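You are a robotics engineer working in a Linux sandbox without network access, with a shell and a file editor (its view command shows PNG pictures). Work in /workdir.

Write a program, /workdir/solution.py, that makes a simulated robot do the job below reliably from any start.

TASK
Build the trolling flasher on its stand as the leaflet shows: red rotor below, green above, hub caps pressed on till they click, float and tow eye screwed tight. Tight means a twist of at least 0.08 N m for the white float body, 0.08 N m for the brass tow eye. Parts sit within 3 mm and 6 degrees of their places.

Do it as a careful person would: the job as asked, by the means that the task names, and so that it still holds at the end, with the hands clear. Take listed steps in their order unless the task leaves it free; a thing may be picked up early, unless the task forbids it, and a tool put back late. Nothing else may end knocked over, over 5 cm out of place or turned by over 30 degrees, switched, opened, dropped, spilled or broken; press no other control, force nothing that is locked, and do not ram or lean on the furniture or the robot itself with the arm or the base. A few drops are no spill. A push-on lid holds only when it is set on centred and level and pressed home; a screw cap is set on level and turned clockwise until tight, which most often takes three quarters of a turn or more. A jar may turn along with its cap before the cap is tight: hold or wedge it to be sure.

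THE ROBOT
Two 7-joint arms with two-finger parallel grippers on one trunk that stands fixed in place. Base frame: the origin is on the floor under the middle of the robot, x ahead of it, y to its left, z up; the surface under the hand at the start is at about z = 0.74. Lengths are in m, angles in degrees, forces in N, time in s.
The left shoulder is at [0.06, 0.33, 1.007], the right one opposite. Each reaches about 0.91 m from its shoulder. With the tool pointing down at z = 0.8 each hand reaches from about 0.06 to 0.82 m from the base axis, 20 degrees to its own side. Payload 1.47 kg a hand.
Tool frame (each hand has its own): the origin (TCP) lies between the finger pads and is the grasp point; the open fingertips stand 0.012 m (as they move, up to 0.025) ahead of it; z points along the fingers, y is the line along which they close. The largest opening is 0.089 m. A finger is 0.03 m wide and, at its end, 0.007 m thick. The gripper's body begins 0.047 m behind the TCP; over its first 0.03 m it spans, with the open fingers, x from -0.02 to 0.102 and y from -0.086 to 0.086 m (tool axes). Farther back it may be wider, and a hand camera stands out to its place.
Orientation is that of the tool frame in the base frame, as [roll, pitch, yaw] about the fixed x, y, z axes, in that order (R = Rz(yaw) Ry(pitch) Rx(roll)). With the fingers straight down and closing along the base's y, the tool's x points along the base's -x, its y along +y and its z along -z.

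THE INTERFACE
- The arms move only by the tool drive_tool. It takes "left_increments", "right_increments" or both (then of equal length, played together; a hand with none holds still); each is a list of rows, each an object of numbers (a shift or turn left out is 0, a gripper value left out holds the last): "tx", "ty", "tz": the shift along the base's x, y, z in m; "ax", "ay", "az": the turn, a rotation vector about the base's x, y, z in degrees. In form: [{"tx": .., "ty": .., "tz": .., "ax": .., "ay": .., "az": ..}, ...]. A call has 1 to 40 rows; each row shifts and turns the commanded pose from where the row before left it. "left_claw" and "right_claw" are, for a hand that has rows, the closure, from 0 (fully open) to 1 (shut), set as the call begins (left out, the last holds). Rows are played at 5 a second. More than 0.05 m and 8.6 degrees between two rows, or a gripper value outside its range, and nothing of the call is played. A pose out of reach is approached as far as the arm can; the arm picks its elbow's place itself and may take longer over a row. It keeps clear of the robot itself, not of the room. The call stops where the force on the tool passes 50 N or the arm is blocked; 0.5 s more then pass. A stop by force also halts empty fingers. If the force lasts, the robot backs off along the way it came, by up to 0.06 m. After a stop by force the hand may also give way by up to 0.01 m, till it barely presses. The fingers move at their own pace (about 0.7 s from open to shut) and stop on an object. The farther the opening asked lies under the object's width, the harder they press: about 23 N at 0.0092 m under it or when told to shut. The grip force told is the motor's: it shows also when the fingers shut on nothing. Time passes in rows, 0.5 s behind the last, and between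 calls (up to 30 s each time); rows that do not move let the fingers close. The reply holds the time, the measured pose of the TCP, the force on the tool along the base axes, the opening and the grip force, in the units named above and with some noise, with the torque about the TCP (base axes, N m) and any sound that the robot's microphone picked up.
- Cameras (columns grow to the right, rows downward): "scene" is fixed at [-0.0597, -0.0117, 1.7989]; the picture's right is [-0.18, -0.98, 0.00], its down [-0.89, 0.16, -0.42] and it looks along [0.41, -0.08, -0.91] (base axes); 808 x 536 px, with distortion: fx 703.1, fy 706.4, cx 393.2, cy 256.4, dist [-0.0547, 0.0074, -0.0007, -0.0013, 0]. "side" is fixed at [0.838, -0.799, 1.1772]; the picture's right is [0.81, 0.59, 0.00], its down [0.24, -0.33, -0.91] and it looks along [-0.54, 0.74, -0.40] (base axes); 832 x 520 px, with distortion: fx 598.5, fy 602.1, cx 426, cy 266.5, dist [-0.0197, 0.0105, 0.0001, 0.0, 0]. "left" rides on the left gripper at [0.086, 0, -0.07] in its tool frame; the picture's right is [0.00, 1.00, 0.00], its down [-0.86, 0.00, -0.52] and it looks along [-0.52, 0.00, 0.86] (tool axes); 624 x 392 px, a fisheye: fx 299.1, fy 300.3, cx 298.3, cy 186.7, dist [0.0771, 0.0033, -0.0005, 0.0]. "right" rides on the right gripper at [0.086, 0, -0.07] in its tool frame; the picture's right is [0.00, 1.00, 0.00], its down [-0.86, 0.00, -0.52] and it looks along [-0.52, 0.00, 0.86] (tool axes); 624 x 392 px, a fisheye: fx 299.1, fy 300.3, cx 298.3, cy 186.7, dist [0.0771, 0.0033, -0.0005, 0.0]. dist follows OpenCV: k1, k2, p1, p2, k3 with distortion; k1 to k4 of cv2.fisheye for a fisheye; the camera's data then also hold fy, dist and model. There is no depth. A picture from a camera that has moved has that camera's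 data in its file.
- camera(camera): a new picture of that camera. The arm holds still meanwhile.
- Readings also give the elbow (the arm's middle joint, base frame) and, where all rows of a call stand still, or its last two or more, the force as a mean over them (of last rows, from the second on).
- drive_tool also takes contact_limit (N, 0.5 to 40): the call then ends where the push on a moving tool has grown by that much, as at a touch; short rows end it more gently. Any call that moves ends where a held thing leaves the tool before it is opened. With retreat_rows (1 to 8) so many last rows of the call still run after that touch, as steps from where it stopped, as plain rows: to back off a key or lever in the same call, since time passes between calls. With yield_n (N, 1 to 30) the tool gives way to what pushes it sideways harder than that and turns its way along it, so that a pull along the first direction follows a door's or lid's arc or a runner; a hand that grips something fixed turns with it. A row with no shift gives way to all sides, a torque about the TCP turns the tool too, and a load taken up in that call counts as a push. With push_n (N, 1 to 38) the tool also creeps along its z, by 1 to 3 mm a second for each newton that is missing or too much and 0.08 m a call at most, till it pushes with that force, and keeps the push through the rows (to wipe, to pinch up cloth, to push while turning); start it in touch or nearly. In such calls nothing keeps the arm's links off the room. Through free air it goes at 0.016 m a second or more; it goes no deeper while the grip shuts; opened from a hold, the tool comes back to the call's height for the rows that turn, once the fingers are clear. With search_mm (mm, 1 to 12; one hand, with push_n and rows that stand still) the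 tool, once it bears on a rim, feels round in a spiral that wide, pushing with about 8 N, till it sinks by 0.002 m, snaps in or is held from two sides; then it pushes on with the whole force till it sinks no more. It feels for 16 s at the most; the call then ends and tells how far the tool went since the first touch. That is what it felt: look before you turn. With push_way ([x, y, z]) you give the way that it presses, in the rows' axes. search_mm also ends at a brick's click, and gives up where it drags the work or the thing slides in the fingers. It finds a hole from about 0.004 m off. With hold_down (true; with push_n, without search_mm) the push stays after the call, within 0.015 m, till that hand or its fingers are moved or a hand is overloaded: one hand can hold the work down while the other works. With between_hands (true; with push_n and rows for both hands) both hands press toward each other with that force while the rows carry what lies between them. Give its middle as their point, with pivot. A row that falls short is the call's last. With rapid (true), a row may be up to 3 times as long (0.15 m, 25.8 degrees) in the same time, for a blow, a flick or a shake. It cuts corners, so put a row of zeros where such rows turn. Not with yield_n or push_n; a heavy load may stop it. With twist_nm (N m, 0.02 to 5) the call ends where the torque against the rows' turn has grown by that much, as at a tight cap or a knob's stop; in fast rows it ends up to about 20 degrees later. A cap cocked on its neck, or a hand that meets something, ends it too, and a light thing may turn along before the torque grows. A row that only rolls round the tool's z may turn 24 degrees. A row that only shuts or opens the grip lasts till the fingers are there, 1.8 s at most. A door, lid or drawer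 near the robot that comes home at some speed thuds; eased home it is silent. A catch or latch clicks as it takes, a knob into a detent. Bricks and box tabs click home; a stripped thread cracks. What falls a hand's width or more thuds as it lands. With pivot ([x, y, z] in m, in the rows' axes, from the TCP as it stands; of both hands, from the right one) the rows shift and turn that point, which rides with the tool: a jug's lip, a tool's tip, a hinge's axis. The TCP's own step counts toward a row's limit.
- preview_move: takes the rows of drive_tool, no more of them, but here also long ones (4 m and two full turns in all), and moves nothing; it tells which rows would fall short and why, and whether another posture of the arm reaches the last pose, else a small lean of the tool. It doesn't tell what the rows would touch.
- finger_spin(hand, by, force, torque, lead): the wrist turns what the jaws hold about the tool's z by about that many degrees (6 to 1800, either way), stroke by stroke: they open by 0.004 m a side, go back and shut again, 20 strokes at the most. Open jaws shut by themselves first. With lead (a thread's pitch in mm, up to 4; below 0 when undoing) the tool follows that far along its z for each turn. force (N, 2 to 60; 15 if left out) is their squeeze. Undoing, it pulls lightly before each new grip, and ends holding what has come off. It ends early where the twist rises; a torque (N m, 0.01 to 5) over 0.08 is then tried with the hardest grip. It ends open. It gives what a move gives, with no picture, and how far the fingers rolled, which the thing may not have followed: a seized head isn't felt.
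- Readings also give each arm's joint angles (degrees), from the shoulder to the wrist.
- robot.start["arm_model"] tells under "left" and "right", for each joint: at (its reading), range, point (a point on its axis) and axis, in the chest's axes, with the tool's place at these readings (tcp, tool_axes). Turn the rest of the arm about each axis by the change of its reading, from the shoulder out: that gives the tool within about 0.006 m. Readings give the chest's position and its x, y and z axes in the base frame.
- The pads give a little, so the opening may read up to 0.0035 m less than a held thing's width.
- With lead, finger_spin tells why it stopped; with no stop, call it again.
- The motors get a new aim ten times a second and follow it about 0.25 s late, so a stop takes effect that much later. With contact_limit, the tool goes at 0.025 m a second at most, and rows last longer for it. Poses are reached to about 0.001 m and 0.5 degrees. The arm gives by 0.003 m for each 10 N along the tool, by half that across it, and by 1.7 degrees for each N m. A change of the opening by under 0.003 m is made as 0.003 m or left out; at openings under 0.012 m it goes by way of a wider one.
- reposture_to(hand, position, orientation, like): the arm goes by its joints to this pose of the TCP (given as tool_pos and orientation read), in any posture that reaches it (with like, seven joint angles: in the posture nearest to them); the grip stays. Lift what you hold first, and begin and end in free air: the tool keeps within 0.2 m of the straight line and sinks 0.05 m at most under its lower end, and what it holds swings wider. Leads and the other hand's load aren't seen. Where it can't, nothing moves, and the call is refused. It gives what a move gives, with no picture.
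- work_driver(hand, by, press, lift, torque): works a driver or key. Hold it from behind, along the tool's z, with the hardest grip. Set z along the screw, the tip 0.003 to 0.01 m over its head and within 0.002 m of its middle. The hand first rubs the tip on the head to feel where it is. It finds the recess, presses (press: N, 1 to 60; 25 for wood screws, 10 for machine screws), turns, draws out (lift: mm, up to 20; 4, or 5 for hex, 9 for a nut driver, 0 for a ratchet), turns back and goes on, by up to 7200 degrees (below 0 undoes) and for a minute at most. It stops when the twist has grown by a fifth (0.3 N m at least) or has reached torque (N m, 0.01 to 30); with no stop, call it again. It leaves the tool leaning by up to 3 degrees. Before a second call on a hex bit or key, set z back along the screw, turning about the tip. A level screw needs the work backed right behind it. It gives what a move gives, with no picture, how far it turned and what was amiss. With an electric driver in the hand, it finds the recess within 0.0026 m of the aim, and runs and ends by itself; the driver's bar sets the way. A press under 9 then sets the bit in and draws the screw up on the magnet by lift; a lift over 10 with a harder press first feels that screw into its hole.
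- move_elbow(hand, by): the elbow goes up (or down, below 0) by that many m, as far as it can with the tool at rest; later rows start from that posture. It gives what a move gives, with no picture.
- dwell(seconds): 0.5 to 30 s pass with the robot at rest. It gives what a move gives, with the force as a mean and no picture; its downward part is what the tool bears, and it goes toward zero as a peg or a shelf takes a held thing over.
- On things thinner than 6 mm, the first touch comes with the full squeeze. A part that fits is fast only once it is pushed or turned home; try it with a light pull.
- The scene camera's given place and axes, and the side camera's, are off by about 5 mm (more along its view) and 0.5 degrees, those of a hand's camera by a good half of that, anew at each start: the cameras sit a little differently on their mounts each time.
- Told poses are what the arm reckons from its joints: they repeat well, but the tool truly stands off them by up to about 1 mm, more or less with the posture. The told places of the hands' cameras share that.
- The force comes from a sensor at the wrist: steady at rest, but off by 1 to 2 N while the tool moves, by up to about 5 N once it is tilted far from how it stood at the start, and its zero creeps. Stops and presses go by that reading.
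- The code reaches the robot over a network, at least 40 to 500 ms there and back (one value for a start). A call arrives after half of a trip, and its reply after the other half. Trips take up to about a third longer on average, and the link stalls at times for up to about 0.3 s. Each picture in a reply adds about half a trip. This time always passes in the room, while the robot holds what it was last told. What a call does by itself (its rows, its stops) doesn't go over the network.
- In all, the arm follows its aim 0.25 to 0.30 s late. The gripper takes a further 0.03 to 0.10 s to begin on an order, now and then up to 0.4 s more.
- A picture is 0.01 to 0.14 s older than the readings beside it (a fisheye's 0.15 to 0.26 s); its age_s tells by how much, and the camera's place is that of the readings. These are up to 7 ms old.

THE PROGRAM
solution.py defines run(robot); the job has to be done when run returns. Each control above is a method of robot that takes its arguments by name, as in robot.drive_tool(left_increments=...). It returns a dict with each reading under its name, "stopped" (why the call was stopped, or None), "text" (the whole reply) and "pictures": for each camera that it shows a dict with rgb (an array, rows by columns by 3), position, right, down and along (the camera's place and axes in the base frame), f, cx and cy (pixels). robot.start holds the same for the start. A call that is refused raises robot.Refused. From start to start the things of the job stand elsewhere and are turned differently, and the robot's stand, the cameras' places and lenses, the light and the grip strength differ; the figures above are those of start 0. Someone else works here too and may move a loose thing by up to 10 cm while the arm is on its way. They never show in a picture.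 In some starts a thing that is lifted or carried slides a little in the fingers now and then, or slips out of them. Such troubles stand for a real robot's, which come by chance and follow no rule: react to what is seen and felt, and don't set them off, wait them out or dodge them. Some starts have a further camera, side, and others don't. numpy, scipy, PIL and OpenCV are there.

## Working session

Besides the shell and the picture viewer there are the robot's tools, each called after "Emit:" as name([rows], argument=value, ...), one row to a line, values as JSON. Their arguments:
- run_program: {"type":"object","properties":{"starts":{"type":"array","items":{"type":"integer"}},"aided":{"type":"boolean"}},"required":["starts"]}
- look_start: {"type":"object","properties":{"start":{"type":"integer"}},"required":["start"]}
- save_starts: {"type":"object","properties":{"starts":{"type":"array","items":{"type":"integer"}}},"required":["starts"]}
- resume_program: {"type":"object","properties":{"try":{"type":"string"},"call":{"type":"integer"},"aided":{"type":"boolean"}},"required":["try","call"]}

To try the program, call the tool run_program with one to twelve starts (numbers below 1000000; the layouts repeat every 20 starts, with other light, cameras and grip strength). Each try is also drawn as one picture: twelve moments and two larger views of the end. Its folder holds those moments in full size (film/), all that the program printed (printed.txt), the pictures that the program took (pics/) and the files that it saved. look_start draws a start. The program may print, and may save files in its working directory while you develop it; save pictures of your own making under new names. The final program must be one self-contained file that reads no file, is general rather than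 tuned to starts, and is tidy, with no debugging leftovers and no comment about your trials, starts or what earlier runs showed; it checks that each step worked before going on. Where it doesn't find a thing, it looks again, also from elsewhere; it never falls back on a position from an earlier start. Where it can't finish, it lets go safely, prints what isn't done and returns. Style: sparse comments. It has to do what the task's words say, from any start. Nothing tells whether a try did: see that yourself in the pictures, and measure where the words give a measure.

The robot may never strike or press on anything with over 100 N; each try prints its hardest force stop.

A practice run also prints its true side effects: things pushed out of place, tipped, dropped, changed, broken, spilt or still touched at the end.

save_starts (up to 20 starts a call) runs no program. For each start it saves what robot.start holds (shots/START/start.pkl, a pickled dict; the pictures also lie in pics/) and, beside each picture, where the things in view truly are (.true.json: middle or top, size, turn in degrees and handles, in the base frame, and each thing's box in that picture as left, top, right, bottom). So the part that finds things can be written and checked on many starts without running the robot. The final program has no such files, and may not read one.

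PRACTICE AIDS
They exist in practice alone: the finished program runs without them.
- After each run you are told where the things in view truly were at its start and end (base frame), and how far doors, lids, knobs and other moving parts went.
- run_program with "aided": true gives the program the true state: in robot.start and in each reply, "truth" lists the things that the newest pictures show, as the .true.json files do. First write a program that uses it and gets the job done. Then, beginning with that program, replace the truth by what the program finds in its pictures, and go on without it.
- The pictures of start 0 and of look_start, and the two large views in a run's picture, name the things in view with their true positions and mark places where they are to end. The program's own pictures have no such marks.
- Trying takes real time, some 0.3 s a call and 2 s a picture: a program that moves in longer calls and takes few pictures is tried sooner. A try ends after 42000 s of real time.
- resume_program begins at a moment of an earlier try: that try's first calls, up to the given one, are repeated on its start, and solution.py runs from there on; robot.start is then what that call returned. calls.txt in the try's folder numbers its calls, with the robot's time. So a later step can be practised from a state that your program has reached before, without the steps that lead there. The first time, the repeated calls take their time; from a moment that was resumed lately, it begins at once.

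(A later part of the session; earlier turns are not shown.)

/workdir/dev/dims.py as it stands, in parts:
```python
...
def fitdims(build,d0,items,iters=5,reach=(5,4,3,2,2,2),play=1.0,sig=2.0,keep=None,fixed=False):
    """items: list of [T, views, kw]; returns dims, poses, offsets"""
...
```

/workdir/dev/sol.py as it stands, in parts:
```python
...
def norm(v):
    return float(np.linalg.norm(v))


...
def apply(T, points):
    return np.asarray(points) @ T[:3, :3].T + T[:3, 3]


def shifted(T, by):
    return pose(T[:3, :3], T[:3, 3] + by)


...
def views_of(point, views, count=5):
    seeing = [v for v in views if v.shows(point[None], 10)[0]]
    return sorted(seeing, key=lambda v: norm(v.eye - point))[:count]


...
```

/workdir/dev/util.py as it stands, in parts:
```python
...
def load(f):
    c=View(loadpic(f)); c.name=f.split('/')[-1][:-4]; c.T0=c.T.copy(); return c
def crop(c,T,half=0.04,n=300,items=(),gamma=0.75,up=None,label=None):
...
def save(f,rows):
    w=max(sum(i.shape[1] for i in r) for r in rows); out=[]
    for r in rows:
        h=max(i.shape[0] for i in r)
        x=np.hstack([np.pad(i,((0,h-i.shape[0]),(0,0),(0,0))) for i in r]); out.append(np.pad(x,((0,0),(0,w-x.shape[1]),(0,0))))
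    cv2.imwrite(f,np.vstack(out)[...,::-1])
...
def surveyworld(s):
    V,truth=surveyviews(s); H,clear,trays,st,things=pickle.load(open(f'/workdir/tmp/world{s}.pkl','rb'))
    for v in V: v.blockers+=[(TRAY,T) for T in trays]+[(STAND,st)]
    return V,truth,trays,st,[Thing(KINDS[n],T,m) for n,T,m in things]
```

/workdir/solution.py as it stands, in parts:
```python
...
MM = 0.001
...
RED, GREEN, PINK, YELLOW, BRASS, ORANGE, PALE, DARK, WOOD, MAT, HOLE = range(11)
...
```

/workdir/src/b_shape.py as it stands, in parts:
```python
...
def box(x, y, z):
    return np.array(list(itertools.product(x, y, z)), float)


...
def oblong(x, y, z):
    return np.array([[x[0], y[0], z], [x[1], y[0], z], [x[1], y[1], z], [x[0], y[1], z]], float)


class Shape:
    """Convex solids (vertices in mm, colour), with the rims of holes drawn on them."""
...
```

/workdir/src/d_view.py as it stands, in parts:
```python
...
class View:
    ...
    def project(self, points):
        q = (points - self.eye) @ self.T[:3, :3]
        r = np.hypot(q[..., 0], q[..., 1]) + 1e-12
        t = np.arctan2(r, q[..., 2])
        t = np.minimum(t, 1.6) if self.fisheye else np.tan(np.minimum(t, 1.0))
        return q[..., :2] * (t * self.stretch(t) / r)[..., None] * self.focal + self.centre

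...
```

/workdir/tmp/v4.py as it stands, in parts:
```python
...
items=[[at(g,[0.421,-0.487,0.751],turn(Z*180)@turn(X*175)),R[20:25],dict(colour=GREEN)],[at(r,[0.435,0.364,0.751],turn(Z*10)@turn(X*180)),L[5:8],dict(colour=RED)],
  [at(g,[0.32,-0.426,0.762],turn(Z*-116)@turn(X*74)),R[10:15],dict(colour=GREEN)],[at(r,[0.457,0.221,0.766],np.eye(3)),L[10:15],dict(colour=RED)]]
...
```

View /workdir/tmp/a.png

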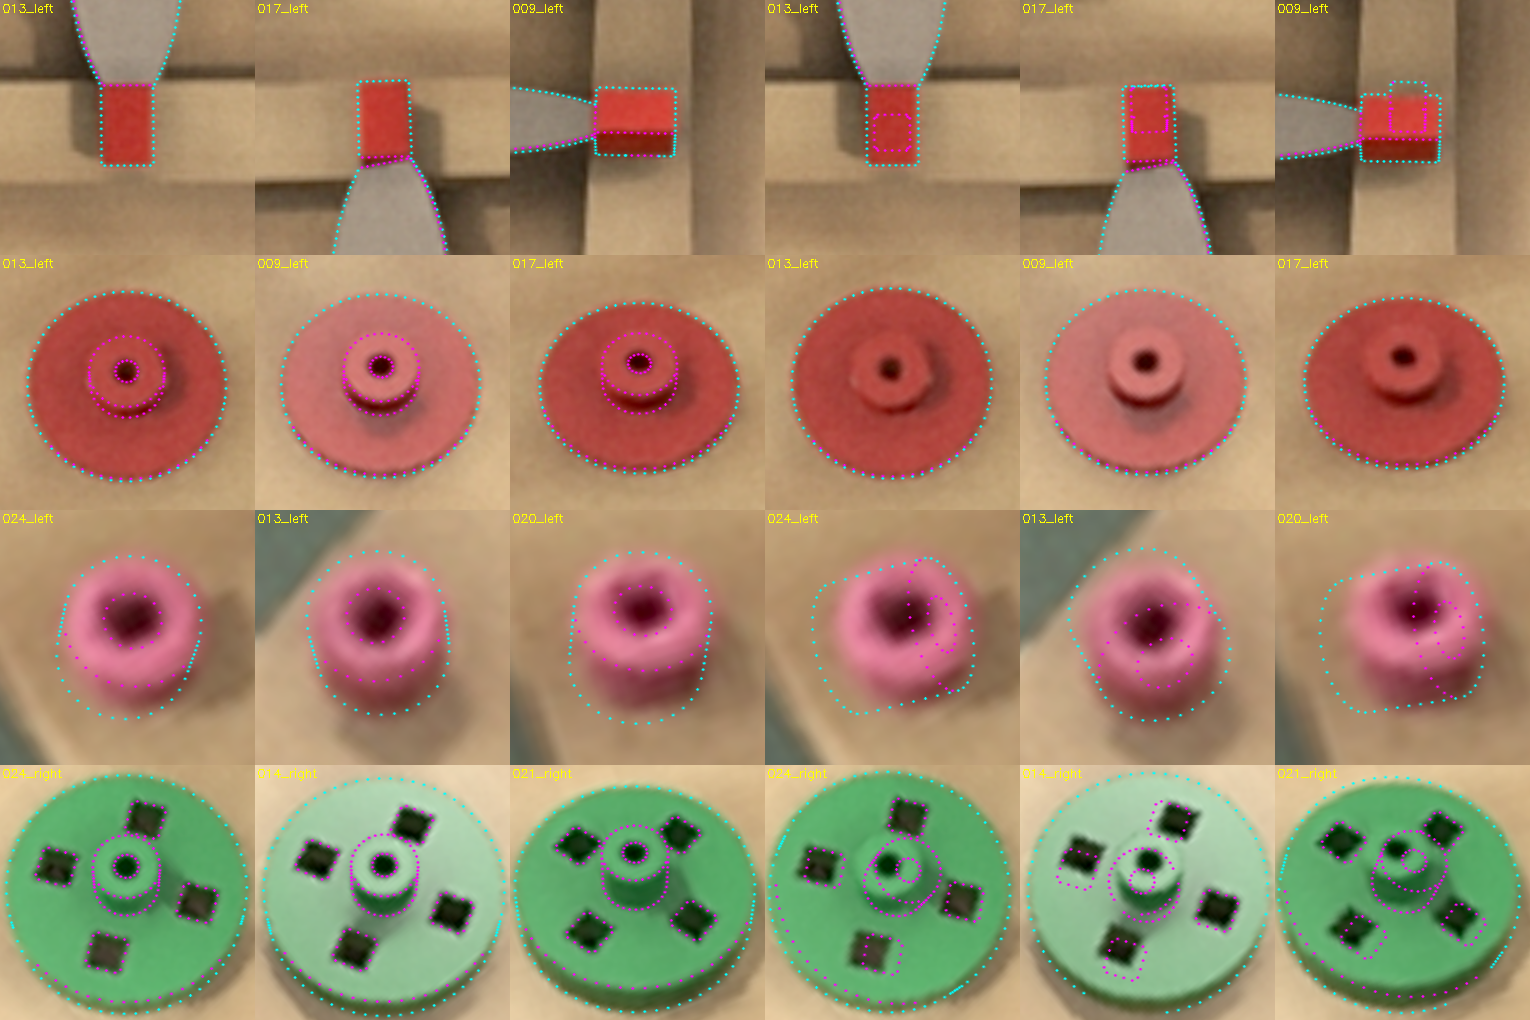

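```bash
cd /workdir; export OMP_NUM_THREADS=1; (python tmp/d1.py 6 7 8 9 10 11 12 > tmp/o1 2>&1 & python tmp/d1.py 13 14 15 16 17 18 19 > tmp/o2 2>&1; wait); grep -hv BAD tmp/o1 tmp/o2 | sed 's/np.float64//g'
cat > tmp/d3.py <<'EOF'
import sys; sys.path.insert(0,'dev')
from dims import *
I=[[],[]]; items=[]; sitems=[]
xs,ys=np.meshgrid(np.arange(130,-130,-1/2.7),np.arange(140,-140,-1/2.7),indexing='ij')
for s in range(20):
    V,truth,trays,st,things=surveyworld(s)
    for v in V: v.blockers=v.blockers[:2]
    for k,T in enumerate(trays):
        P=apply(T,np.stack([xs,ys,np.full_like(xs,12)],-1)*MM); v=min(V,key=lambda v:norm(v.eye-apply(T,[-0.03,0,0])))
        I[k].append(cv2.remap(v.rgb,*np.moveaxis(v.project(P).astype(np.float32),-1,0),cv2.INTER_CUBIC))
    if s%2==0:
        items.append([trays[0],views_of(apply(trays[0],[-0.03,-0.08,0.02]),V,4),{}]); sitems.append([st,views_of(st[:3,3],V,5),{}])
ims=[np.median(x,0).astype(np.uint8) for x in I]
for im in ims:
    for x in range(-120,121,20):
        for y in range(-120,121,20): cv2.circle(im,(int((140-y)*2.7),int((130-x)*2.7)),2 if x==0 or y==0 else 1,(0,0,255),-1)
def tray(a,b,h,r0,r1,ry,rz,hx,hy,hw,hl,hz): return Shape([(box((-a,a),(-b,b),(0,h)),WOOD),(box((r0,r1),(-ry,ry),(h,rz)),WOOD),(box((hx-hw,hx+hw),(hy-hl,hy+hl),(h,hz)),WOOD)],spacing=4)
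r=fitdims(tray,dict(a=117.5,b=132.5,h=12,r0=18.5,r1=43,ry=122.7,rz=24,hx=-30,hy=-80,hw=15,hl=27,hz=26),items,iters=4,play=0.5); print(np.mean([x[1][2,3] for x in r]))
def stand(a,h,bx,by,bz,sx,sy): return Shape([(box((-a,a),(-a,a),(0,h)),GREY),(box((-bx,bx),(-by,by),(h,bz)),PALE)],[(oblong((-sx,sx),(-sy,sy),bz),Z)],spacing=3)
r2=fitdims(stand,dict(a=60,h=14,bx=28,by=15,bz=33,sx=18.5,sy=6.5),sitems,iters=4,play=0.5); print(np.mean([x[1][2,3] for x in r2]))
sh,T,V,off=r[1]; sh2,T2,V2,off2=r2[1]
save('tmp/a.png',[ims,[crop(v,apply(T,[-0.03,-0.08,0.02]),0.045,250,[(sh,shifted(T,o))]) for v,o in list(zip(V,off))[:3]]+[crop(v,apply(T2,[0,0,0.02]),0.08,250,[(sh2,shifted(T2,o))],0.5) for v,o in list(zip(V2,off2))[:3]]])
EOF
python tmp/d3.py; sed -n 1,12p tmp/v4.py; python -c "
import pickle;d=pickle.load(open('/workdir/tmp/ba003.pkl','rb'));print(type(d),[type(x) for x in d] if isinstance(d,(list,tuple)) else list(d))"
```

```text
6 trays [(0, (0.83)), (0, (0.8))] stand -0.0 0.67 2.0s 8.4s {}
7 trays [(0, (0.83)), (0, (0.8))] stand 0.2 0.53 1.9s 9.1s {}
8 trays [(0, (0.72)), (0, (0.71))] stand -0.6 0.51 1.9s 9.1s {}
9 trays [(0, (0.79)), (0, (0.72))] stand -0.0 0.54 1.9s 9.0s {}
10 trays [(-6, (0.81)), (0, (0.77))] stand -0.3 0.67 1.9s 9.4s {'green vane': 2}
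11 trays [(-5, (0.8)), (0, (0.72))] stand -0.1 0.54 1.9s 8.4s {}
12 trays [(0, (0.77)), (0, (0.69))] stand -0.3 0.58 1.8s 9.4s {'red vane': -1}
13 trays [(0, (0.69)), (0, (0.66))] stand 0.5 0.52 2.1s 11.1s {'eye': -1, 'green vane': 1}
14 trays [(0, (0.83)), (5, (0.69))] stand -0.2 0.59 2.0s 9.5s {'bead': -1, 'red vane': -1}
15 trays [(0, (0.81)), (0, (0.7))] stand 0.1 0.57 2.0s 8.8s {}
16 trays [(0, (0.81)), (0, (0.79))] stand -0.3 0.58 2.0s 8.9s {}
17 trays [(0, (0.8)), (0, (0.7))] stand -0.3 0.52 1.9s 8.7s {}
18 trays [(0, (0.81)), (0, (0.76))] stand -0.3 0.56 1.9s 10.8s {'eye': -1}
19 trays [(0, (0.65)), (0, (0.65))] stand 0.3 0.56 2.0s 9.6s {'bead': -1}
rms 0.225 a=116.77(0.09) b=132.02(0.11) h=9.00(0.20) r0=18.23(0.03) r1=42.70(0.04) ry=121.88(0.11) rz=21.61(0.20) hx=-30.51(0.05) hy=-79.79(0.08) hw=15.14(0.03) hl=27.06(0.06) hz=21.42(0.21)
0.7385508443861133
rms 0.256 a=59.72(0.03) h=11.48(0.09) bx=28.24(0.03) by=15.30(0.02) bz=30.65(0.09) sx=18.28(0.04) sy=6.33(0.02)
0.7422873619065942
import sys; sys.path.insert(0,'dev')
from dims import *
ba=pickle.load(open('tmp/ba003.pkl','rb'))
R=[load(f) for f in sorted(glob.glob('runs/003_start0/pics/*right.png'))][1:]
L=[load(f) for f in sorted(glob.glob('runs/003_start0/pics/*left.png'))][1:]
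for h,V in (('right',R),('left',L)):
    for v in V: v.T=v.T0@pose(turn(ba[h][3:]),ba[h][:3]*MM)
def at(shape,c,Rm): return pose(Rm,np.array(c)-Rm@shape.middle)
def hub(r,h,rb,hb,r0,r1,w,ri):
    holes = [(oblong((r0, r1), (-w, w), h) @ turn(Z * 90 * k).T, Z) for k in range(4)]
    return Shape([(lathe((r, 0), (r, h), sides=64), GREEN), (lathe((rb, h), (rb, hb)), GREEN)], holes + [(lathe((ri, hb), sides=16), Z)])
res=fitdims(hub,dict(r=28,h=12,rb=7.5,hb=24,r0=13.7,r1=22.3,w=4.3,ri=2.9),[[at(hub_shape(GREEN),[0.25,-0.373,0.752],turn(Z*136)),R[15:20],{}]])
<class 'dict'> ['137_left', '140_left', '153_left', '156_left', '160_left', '172_left', '176_left', '179_left', '182_left', '186_left', '191_left', '195_left', '198_left', '201_left', '205_left', '210_left', '213_left', '217_left', '220_left', '223_left', 'left', '007_right', '011_right', '015_right', '018_right', '022_right', '028_right', '032_right', '035_right', '039_right', '043_right', '049_right', '053_right', '056_right', '060_right', '064_right', '070_right', '074_right', '077_right', '081_right', '085_right', '091_right', '095_right', '098_right', '102_right', '105_right', '111_right', '115_right', '118_right', '122_right', '125_right', 'right']
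```

View /workdir/tmp/a.png

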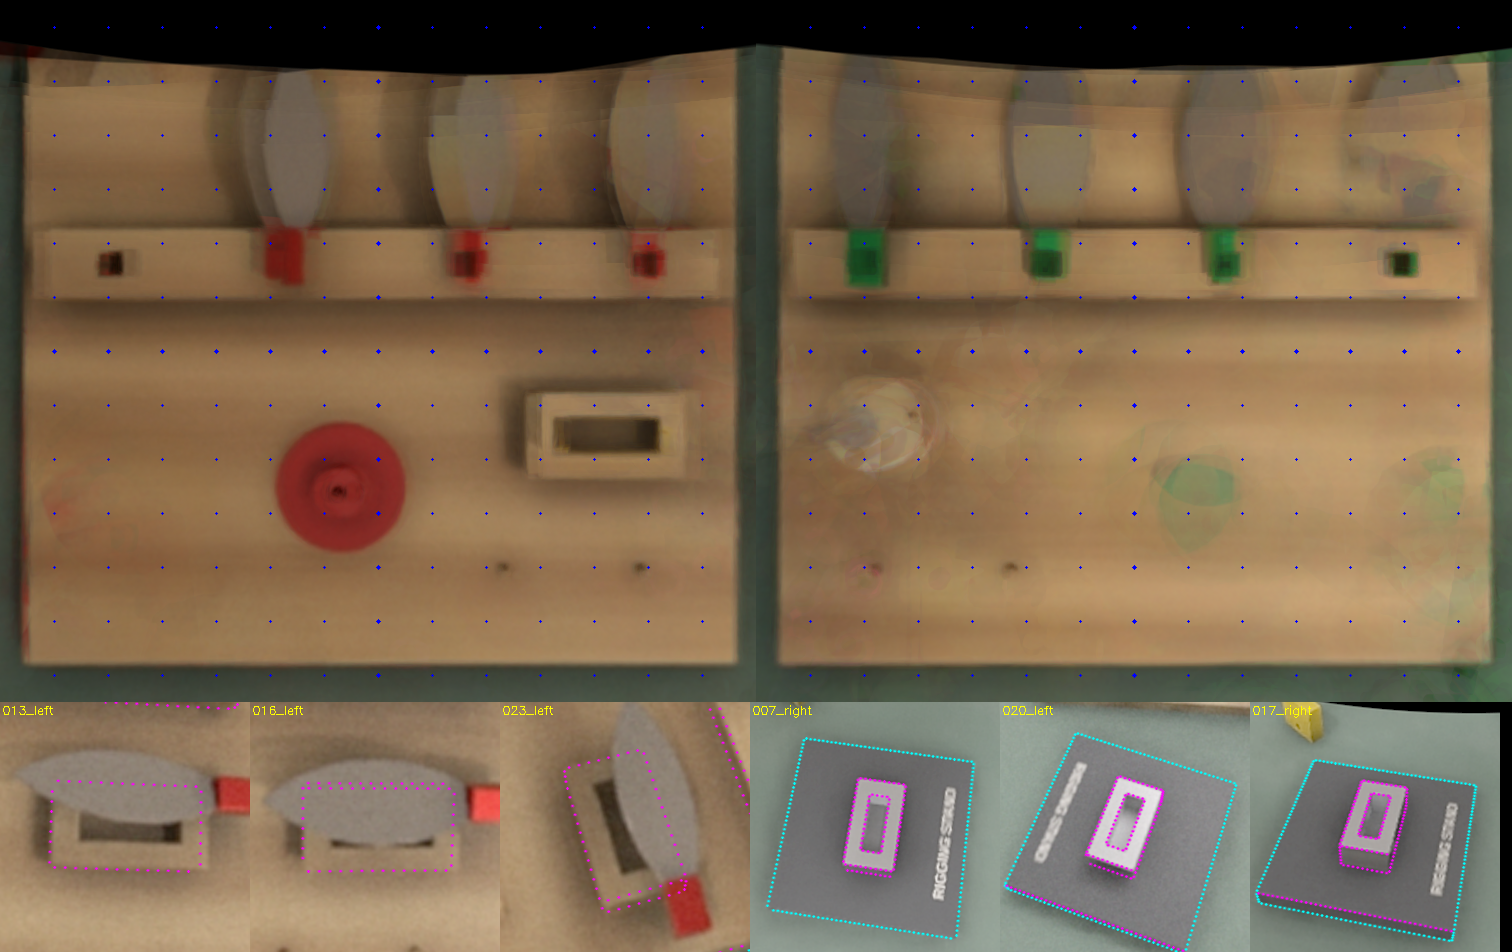

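```bash
cd /workdir && ls -la . src dev tmp | head -100 && wc -l src/*.py
```

```text
.:
total 68
drwxr-xr-x 10 agent agent  4096 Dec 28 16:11 .
drwxr-xr-x 22 root  root   4096 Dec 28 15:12 ..
drwxr-xr-x  2 agent agent  4096 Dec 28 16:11 dev
drwxr-xr-x  2 agent agent  4096 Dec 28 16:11 old
drwxr-xr-x  2 agent agent  4096 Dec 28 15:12 pics
drwxr-xr-x 26 agent agent  4096 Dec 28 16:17 runs
drwxr-xr-x 22 agent agent  4096 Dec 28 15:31 shots
-rw-r--r--  1 agent agent 24352 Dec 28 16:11 solution.py
drwxr-xr-x  2 agent agent  4096 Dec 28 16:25 src
drwxr-xr-x  3 agent agent  4096 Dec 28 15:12 start0
drwxr-xr-x  2 agent agent  4096 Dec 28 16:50 tmp

dev:
total 100
drwxr-xr-x  2 agent agent  4096 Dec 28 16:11 .
drwxr-xr-x 10 agent agent  4096 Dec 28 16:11 ..
-rw-r--r--  1 agent agent  4111 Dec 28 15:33 base.py
-rwxr-xr-x  1 agent agent    57 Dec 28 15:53 build.sh
-rw-r--r--  1 agent agent  2526 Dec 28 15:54 dims.py
-rw-r--r--  1 agent agent   714 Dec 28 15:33 e1.py
-rw-r--r--  1 agent agent  1784 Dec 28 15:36 e2.py
-rw-r--r--  1 agent agent  4259 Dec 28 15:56 e3.py
-rw-r--r--  1 agent agent  2498 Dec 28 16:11 e4.py
-rw-r--r--  1 agent agent  1738 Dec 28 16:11 logwrap.py
-rw-r--r--  1 agent agent 41389 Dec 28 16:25 sol.py
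-rw-r--r--  1 agent agent  4262 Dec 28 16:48 util.py

src:
total 68
drwxr-xr-x  2 agent agent  4096 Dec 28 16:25 .
drwxr-xr-x 10 agent agent  4096 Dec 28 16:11 ..
-rw-r--r--  1 agent agent  2458 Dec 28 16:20 a_geom.py
-rw-r--r--  1 agent agent  4338 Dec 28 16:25 b_shape.py
-rw-r--r--  1 agent agent  2984 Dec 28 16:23 c_parts.py
-rw-r--r--  1 agent agent  9371 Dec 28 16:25 d_view.py
-rw-r--r--  1 agent agent  3183 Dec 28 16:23 e_fit.py
-rw-r--r--  1 agent agent 10136 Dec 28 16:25 f_find.py
-rw-r--r--  1 agent agent  4399 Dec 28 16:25 g_room.py
-rw-r--r--  1 agent agent  4520 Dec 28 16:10 h_arm.py

tmp:
total 48036
drwxr-xr-x  2 agent agent     4096 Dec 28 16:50 .
drwxr-xr-x 10 agent agent     4096 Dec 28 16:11 ..
-rw-r--r--  1 agent agent  1290703 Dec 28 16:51 a.png
-rw-r--r--  1 agent agent  2064696 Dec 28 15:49 b.png
-rw-r--r--  1 agent agent     2334 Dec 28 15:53 ba.py
-rw-r--r--  1 agent agent     8873 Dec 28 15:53 ba003.pkl
-rw-r--r--  1 agent agent  2658190 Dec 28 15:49 c.png
-rw-r--r--  1 agent agent      940 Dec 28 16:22 c1.py
-rw-r--r--  1 agent agent      690 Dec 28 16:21 c2.py
-rw-r--r--  1 agent agent     2974 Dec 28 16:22 c3.py
-rw-r--r--  1 agent agent      303 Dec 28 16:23 c4.py
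-rw-r--r--  1 agent agent      961 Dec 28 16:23 c5.py
-rw-r--r--  1 agent agent     2032 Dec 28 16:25 d1.py
-rw-r--r--  1 agent agent      983 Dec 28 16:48 d2.py
-rw-r--r--  1 agent agent     1813 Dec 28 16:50 d3.py
-rw-r--r--  1 agent agent      783 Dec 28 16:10 k1.py
-rw-r--r--  1 agent agent  1913901 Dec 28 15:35 leaf.png
-rw-r--r--  1 agent agent     1016 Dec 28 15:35 leaf.py
-rw-r--r--  1 agent agent     1400 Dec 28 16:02 load.txt
-rw-r--r--  1 agent agent      347 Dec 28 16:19 m.py
-rw-r--r--  1 agent agent  2484077 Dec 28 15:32 m0.png
-rw-r--r--  1 agent agent  2396688 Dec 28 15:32 m12.png
-rw-r--r--  1 agent agent  2405254 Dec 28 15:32 m16.png
-rw-r--r--  1 agent agent  2595425 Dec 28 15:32 m4.png
-rw-r--r--  1 agent agent  2392874 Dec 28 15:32 m8.png
-rw-r--r--  1 agent agent     6773 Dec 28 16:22 mounts.pkl
-rw-r--r--  1 agent agent     4144 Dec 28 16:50 o1
-rw-r--r--  1 agent agent     4375 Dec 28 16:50 o2
-rw-r--r--  1 agent agent 11458249 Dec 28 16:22 samples.pkl
-rw-r--r--  1 agent agent      943 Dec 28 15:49 v1.py
-rw-r--r--  1 agent agent     1349 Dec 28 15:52 v2.py
-rw-r--r--  1 agent agent     1045 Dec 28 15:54 v3.py
-rw-r--r--  1 agent agent     2817 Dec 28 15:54 v4.py
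-rw-r--r--  1 agent agent     3516 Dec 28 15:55 v5.py
-rw-r--r--  1 agent agent     1091 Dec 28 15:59 v6.py
-rw-r--r--  1 agent agent     1142 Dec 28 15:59 v7.py
-rw-r--r--  1 agent agent      534 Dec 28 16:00 v8.py
-rw-r--r--  1 agent agent     2966 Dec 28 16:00 v9.py
-rw-r--r--  1 agent agent   864741 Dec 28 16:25 world0.pkl
-rw-r--r--  1 agent agent   864741 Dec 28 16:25 world1.pkl
-rw-r--r--  1 agent agent   865107 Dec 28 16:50 world10.pkl
-rw-r--r--  1 agent agent   864741 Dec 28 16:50 world11.pkl
-rw-r--r--  1 agent agent   864558 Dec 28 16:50 world12.pkl
-rw-r--r--  1 agent agent   864737 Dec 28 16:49 world13.pkl
-rw-r--r--  1 agent agent   864375 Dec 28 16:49 world14.pkl
-rw-r--r--  1 agent agent   864741 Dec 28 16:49 world15.pkl
-rw-r--r--  1 agent agent   864741 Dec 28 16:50 world16.pkl
-rw-r--r--  1 agent agent   864741 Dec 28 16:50 world17.pkl
-rw-r--r--  1 agent agent   864554 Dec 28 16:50 world18.pkl
-rw-r--r--  1 agent agent   864558 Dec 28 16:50 world19.pkl
-rw-r--r--  1 agent agent   864741 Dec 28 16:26 world2.pkl
-rw-r--r--  1 agent agent   864741 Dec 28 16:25 world3.pkl
-rw-r--r--  1 agent agent   864741 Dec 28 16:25 world4.pkl
-rw-r--r--  1 agent agent   864741 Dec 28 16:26 world5.pkl
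-rw-r--r--  1 agent agent   864741 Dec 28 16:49 world6.pkl
  104 src/a_geom.py
   81 src/b_shape.py
   59 src/c_parts.py
  187 src/d_view.py
   64 src/e_fit.py
  201 src/f_find.py
   84 src/g_room.py
   85 src/h_arm.py
  865 total
## Measured dims (mm)
vane (origin peg axis at block underside): block x -7.5..11,y+-6,z 0..11; peg +-4, 10 long, chamfer; blade centre z5.5, pitch red +30 / green -30 about x, tip 82, half width 15.3
hub r28 h11.5, boss r7.5 to 24, holes centre r17 half 4.1, bore r2.8; cap r23.5 h2, boss r8.7 to 10; bead r7.5 h12 (chamfers)
keel 36x12x32, rod r2.5 to 87; float nut r8 h7.4, r15 z15..35, band 21..29, r7 at 44, rod to 111; eye nut r7 h8, plate +-13 (~4 thick) to 30, hole r3.6 at 21.5
stand plate 120x120x14, block 56x30 to 33, slot 37x13; tray 235x265x12, rack x 18.5..43, y+-122.7, top 24 (tray frame); small pins on trays
dev/dims.py = dimension fitter; dev/util.py = crop/ortho/save helpers; dev/build.sh concatenates src -> dev/sol.py
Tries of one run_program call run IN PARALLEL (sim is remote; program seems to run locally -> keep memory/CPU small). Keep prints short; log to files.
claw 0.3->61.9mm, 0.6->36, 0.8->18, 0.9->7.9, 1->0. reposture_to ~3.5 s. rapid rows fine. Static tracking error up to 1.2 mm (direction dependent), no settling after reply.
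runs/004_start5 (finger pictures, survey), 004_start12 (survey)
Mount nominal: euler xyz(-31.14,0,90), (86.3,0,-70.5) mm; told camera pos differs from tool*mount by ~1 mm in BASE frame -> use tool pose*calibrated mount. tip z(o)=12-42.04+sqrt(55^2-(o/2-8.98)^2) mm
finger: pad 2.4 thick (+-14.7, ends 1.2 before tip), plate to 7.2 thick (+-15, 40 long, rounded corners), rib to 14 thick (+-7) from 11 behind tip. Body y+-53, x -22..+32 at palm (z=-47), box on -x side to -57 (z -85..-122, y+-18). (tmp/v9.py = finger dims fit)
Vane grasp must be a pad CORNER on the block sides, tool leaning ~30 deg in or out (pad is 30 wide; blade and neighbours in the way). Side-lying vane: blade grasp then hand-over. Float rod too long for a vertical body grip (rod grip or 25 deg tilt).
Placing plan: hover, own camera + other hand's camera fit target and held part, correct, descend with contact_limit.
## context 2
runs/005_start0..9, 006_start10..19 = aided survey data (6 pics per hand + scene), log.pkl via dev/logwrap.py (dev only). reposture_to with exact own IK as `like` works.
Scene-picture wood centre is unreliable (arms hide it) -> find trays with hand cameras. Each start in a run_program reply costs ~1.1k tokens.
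```

```bash
cd /workdir && cat src/a_geom.py src/b_shape.py src/c_parts.py
```

```text
"""Builds the trolling flasher on its stand.

Parts are located by fitting their shapes to hand-camera pictures. A part that
cannot be picked up the way it has to be set on is passed from hand to hand.
Every part is measured again in the fingers, and checked once it is in place.
"""
import functools
import itertools
import math

import cv2
import numpy as np
from scipy.spatial import ConvexHull
from scipy.spatial.transform import Rotation

MM = 0.001
X, Y, Z = np.eye(3)
HANDS = ('left', 'right')
OTHER = {'left': 'right', 'right': 'left'}


# ---------------------------------------------------------------- geometry

def norm(v):
    return float(np.linalg.norm(v))


def unit(v):
    v = np.asarray(v, float)
    return v / (np.linalg.norm(v, axis=-1, keepdims=True) + 1e-12)


def turn(vector):
    """Rotation matrix of a rotation vector in degrees."""
    return cv2.Rodrigues(np.radians(np.asarray(vector, float)))[0]


def turn_of(R):
    return Rotation.from_matrix(R[:3, :3]).as_rotvec(degrees=True)


def angle(a, b):
    return math.degrees(math.atan2(norm(np.cross(a, b)), float(np.dot(a, b))))


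def heading(v):
    return math.degrees(math.atan2(v[1], v[0]))


def wrap(a, period=360.0):
    return (a + period / 2) % period - period / 2


def swing(a, b):
    """Smallest rotation that takes direction a to b."""
    axis = np.cross(a, b)
    if norm(axis) < 1e-9:
        axis = np.cross(a, X if abs(a[0]) < 0.9 else Y)
    return turn(unit(axis) * angle(a, b))


def pose(R=None, p=(0, 0, 0)):
    T = np.eye(4)
    if R is not None:
        T[:3, :3] = R
    T[:3, 3] = p
    return T


def inv(T):
    return pose(T[:3, :3].T, -T[:3, :3].T @ T[:3, 3])


def apply(T, points):
    return np.asarray(points) @ T[:3, :3].T + T[:3, 3]


def shifted(T, by):
    return pose(T[:3, :3], T[:3, 3] + by)


def turned(T, R, about):
    return pose(R @ T[:3, :3], about + R @ (T[:3, 3] - about))


def frame(y, z, p=(0, 0, 0)):
    y = unit(y)
    z = unit(z - y * np.dot(y, z))
    return pose(np.column_stack([np.cross(y, z), y, z]), p)


def pointing_down(yaw, p):
    """Tool pose with the fingers down and the camera looking towards yaw."""
    return pose(turn(Z * yaw) @ np.diag([-1.0, 1.0, -1.0]), p)


def gap(A, B):
    return norm(A[:3, 3] - B[:3, 3]), norm(turn_of(A[:3, :3] @ B[:3, :3].T))


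def between(A, B, s):
    R = turn(turn_of(B[:3, :3] @ A[:3, :3].T) * s) @ A[:3, :3]
    return pose(R, A[:3, 3] * (1 - s) + B[:3, 3] * s)


# ------------------------------------------------------------------ shapes

def box(x, y, z):
    return np.array(list(itertools.product(x, y, z)), float)


def lathe(*profile, sides=32):
    a = np.linspace(0, 2 * np.pi, sides, endpoint=False)
    return np.vstack([np.c_[r * np.cos(a), r * np.sin(a), np.full(sides, z)] for r, z in profile])


def oblong(x, y, z):
    return np.array([[x[0], y[0], z], [x[1], y[0], z], [x[1], y[1], z], [x[0], y[1], z]], float)


class Shape:
    """Convex solids (vertices in mm, colour), with the rims of holes drawn on them."""

    def __init__(self, solids, rims=(), spacing=1.5):
        self.solids, self.planes, edges, skin = [], [], [], []
        rng = np.random.default_rng(0)
        for vertices, colour in solids:
            V = vertices * MM
            hull = ConvexHull(V)
            eq = hull.equations
            self.solids.append((V[hull.vertices], colour))
            self.planes.append(eq[np.unique(np.round(eq, 5) + 0.0, axis=0, return_index=True)[1]])
            for i, corners in enumerate(hull.simplices):
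                for k, j in enumerate(hull.neighbors[i]):
                    bend = eq[i, :3] @ eq[j, :3]
                    if j > i and bend < 0.9999:
                        a, b = V[np.delete(corners, k)]
                        edges.append((a, b, eq[i, :3], eq[j, :3], bend < 0.6, colour))
            tri = V[hull.simplices]
            area = np.linalg.norm(np.cross(tri[:, 1] - tri[:, 0], tri[:, 2] - tri[:, 0]), axis=1) / 2
            count = int(area.sum() / (2 * spacing * MM) ** 2) + 20
            face = np.searchsorted(np.cumsum(area), (np.arange(count) + 0.5) * area.sum() / count)
            points = np.einsum('ij,ijk->ik', rng.dirichlet([1, 1, 1], count), tri[face])
            skin.append(np.c_[points, eq[face, :3], np.full((count, 2), (colour, area.sum() / count))])
        for loop, normal in rims:
            for a, b in zip(loop * MM, np.roll(loop, 1, 0) * MM):
                edges.append((a, b, normal, normal, True, HOLE))
        rows = []
        for a, b, n1, n2, sharp, colour in edges:
            count = max(1, round(norm(b - a) / (spacing * MM)))
            weight = min(1.0, norm(b - a) / (spacing * MM))
            for s in (np.arange(count) + 0.5) / count:
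                rows.append(np.r_[a + s * (b - a), unit(b - a), n1, n2, sharp, colour, weight])
        self.starts = np.cumsum([0] + [len(p) for p in self.planes[:-1]])
        self.planes = np.vstack(self.planes)
        rows, skin = np.array(rows), np.vstack(skin)
        rows = rows[self.distance(rows[:, :3]) > -0.1 * MM]
        skin = skin[self.distance(skin[:, :3] + skin[:, 3:6] * 0.1 * MM) > 0]
        self.edge, self.along, self.n1, self.n2 = rows[:, :3], rows[:, 3:6], rows[:, 6:9], rows[:, 9:12]
        self.sharp, self.edge_colour, self.weight = rows[:, 12] > 0, rows[:, 13].astype(int), rows[:, 14]
        self.skin, self.spacing = skin, spacing
        self.colours = np.array([colour for _, colour in solids])
        self.vertices = np.vstack([v for v, _ in self.solids])
        self.middle = (self.vertices.min(0) + self.vertices.max(0)) / 2
        self.radius = np.linalg.norm(self.vertices - self.middle, axis=1).max()
        cloud = np.vstack([self.vertices, self.edge[self.sharp], skin[:, :3]])
        self.cloud = cloud[np.sort(np.unique(np.round(cloud / (2 * spacing * MM)), axis=0, return_index=True)[1])]

    def distance(self, points):
        d = points @ self.planes[:, :3].T + self.planes[:, 3]
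        return np.maximum.reduceat(d, self.starts, axis=1).min(1)

    def depths(self, eye, rays):
        """How far each ray from the eye runs before it meets each solid."""
        slope = rays @ self.planes[:, :3].T
        t = -(self.planes[:, :3] @ eye + self.planes[:, 3] + 0.02 * MM) / np.where(slope == 0, 1e-12, slope)
        enter = np.maximum.reduceat(np.where(slope < 0, t, 0), self.starts, axis=1)
        leave = np.minimum.reduceat(np.where(slope < 0, 9, t), self.starts, axis=1)
        return np.where(enter < leave, enter, np.inf)

    def hides(self, eye, points, beyond=-0.25 * MM):
        """Whether the ray from the eye meets the shape before (or up to `beyond` behind) each point."""
        return self.depths(eye, unit(points - eye)).min(1) < np.linalg.norm(points - eye, axis=1) + beyond


RED, GREEN, PINK, GOLD, ORANGE, PALE, GREY, WOOD, MAT, HOLE = range(10)
HOLE_RADIUS = 17 * MM


def vane_shape(colour):
    x = np.array([11, 16, 23, 31, 40, 49, 58, 67, 75, 82.0])
    w = np.array([6.8, 9.65, 12.5, 14.4, 15.3, 14.9, 13.15, 10.1, 5.6, 0.3])
    leaf = np.vstack([np.c_[x, side * w, np.full(len(x), z)] for side in (-1, 1) for z in (-0.5, 0.5)])
    leaf = leaf @ turn(X * (30 if colour == RED else -30)).T + [0, 0, 5.5]
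    peg = np.vstack([box((-4, 4), (-4, 4), (-9, 0)), oblong((-3, 3), (-3, 3), -10)])
    return Shape([(box((-7.5, 11), (-6, 6), (0, 11)), colour), (peg, colour), (leaf, PALE)])


def hub_shape(colour):
    holes = [(oblong((12.9, 21.1), (-4.1, 4.1), 11.5) @ turn(Z * 90 * k).T, Z) for k in range(4)]
    return Shape([(lathe((28, 0), (28, 11.5), sides=64), colour), (lathe((7.5, 11.5), (7.5, 24)), colour)],
                 holes + [(lathe((2.8, 24), sides=16), Z)], spacing=2)


def cap_shape(colour):
    return Shape([(lathe((23.5, 0), (23.5, 2), sides=64), colour), (lathe((8.7, 2), (8.7, 10)), colour)],
                 [(lathe((2.7, 10), sides=16), Z)], spacing=2)


def eye_shape():
    outline = ((6.4, 7.6), (13, 14.9), (11.7, 26.1), (7.2, 29.7))
    plate = np.array([(side * w, y, z) for w, z in outline for side in (-1, 1) for y in (-2, 2)])
    holes = [(lathe((3.6, 2), sides=16) @ turn(X * side * -90).T + [0, 0, 21.5], side * Y) for side in (-1, 1)]
    return Shape([(lathe((7, 0), (7, 8)), GOLD), (plate, GOLD)], holes)


def finger_tip(opening):
    """How far (mm) the fingertips stand ahead of the tool's origin."""
    return math.sqrt(55 ** 2 - (opening / 2 - 8.98) ** 2) - 30.04


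@functools.lru_cache(64)
def finger_shape(opening):
    tip, solids = finger_tip(opening), []
    for side in (-1, 1):
        a, b, c, d = side * (opening / 2 + np.array([0, 2.4, 7.2, 14]))
        for half, y, end in ((14.7, (a, b), tip - 1.2), (15, (b, c), tip)):
            solids.append((np.vstack([box((-half, half), y, (tip - 40, end - 1.5)), box((-13.3, 13.3), y, (end,))]), GREY))
        solids.append((box((-7, 7), (c, d), (tip - 40, tip - 11)), GREY))
    return Shape(solids)


BEAD = Shape([(lathe((7.5, 0), (7.5, 12)), PINK)], [(lathe((3.2, 12), sides=16), Z), (lathe((3.2, 0), sides=16), -Z)])
KEEL = Shape([(box((-18, 18), (-6, 6), (0, 32)), GOLD), (lathe((2.5, 32), (2.5, 86), (1.7, 87), sides=16), PALE)])
FLOAT = Shape([(lathe((8, 0), (8, 7.4)), GOLD), (lathe((8.3, 7.4), (15, 15), (15, 21)), PALE),
               (lathe((15, 21), (15, 29)), ORANGE), (lathe((15, 29), (15, 35), (7.3, 44)), PALE),
               (lathe((2.5, 44), (2.5, 110), (1.7, 111), sides=16), PALE)])
EYE = eye_shape()
STAND = Shape([(box((-60, 60), (-60, 60), (0, 14)), GREY), (box((-28, 28), (-15, 15), (14, 33)), PALE)],
              [(oblong((-18.5, 18.5), (-6.5, 6.5), 33), Z)], spacing=3)
TRAY = Shape([(box((-117.5, 117.5), (-132.5, 132.5), (0, 12)), WOOD), (box((18.5, 43), (-122.7, 122.7), (12, 24)), WOOD)],
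             spacing=5)
```

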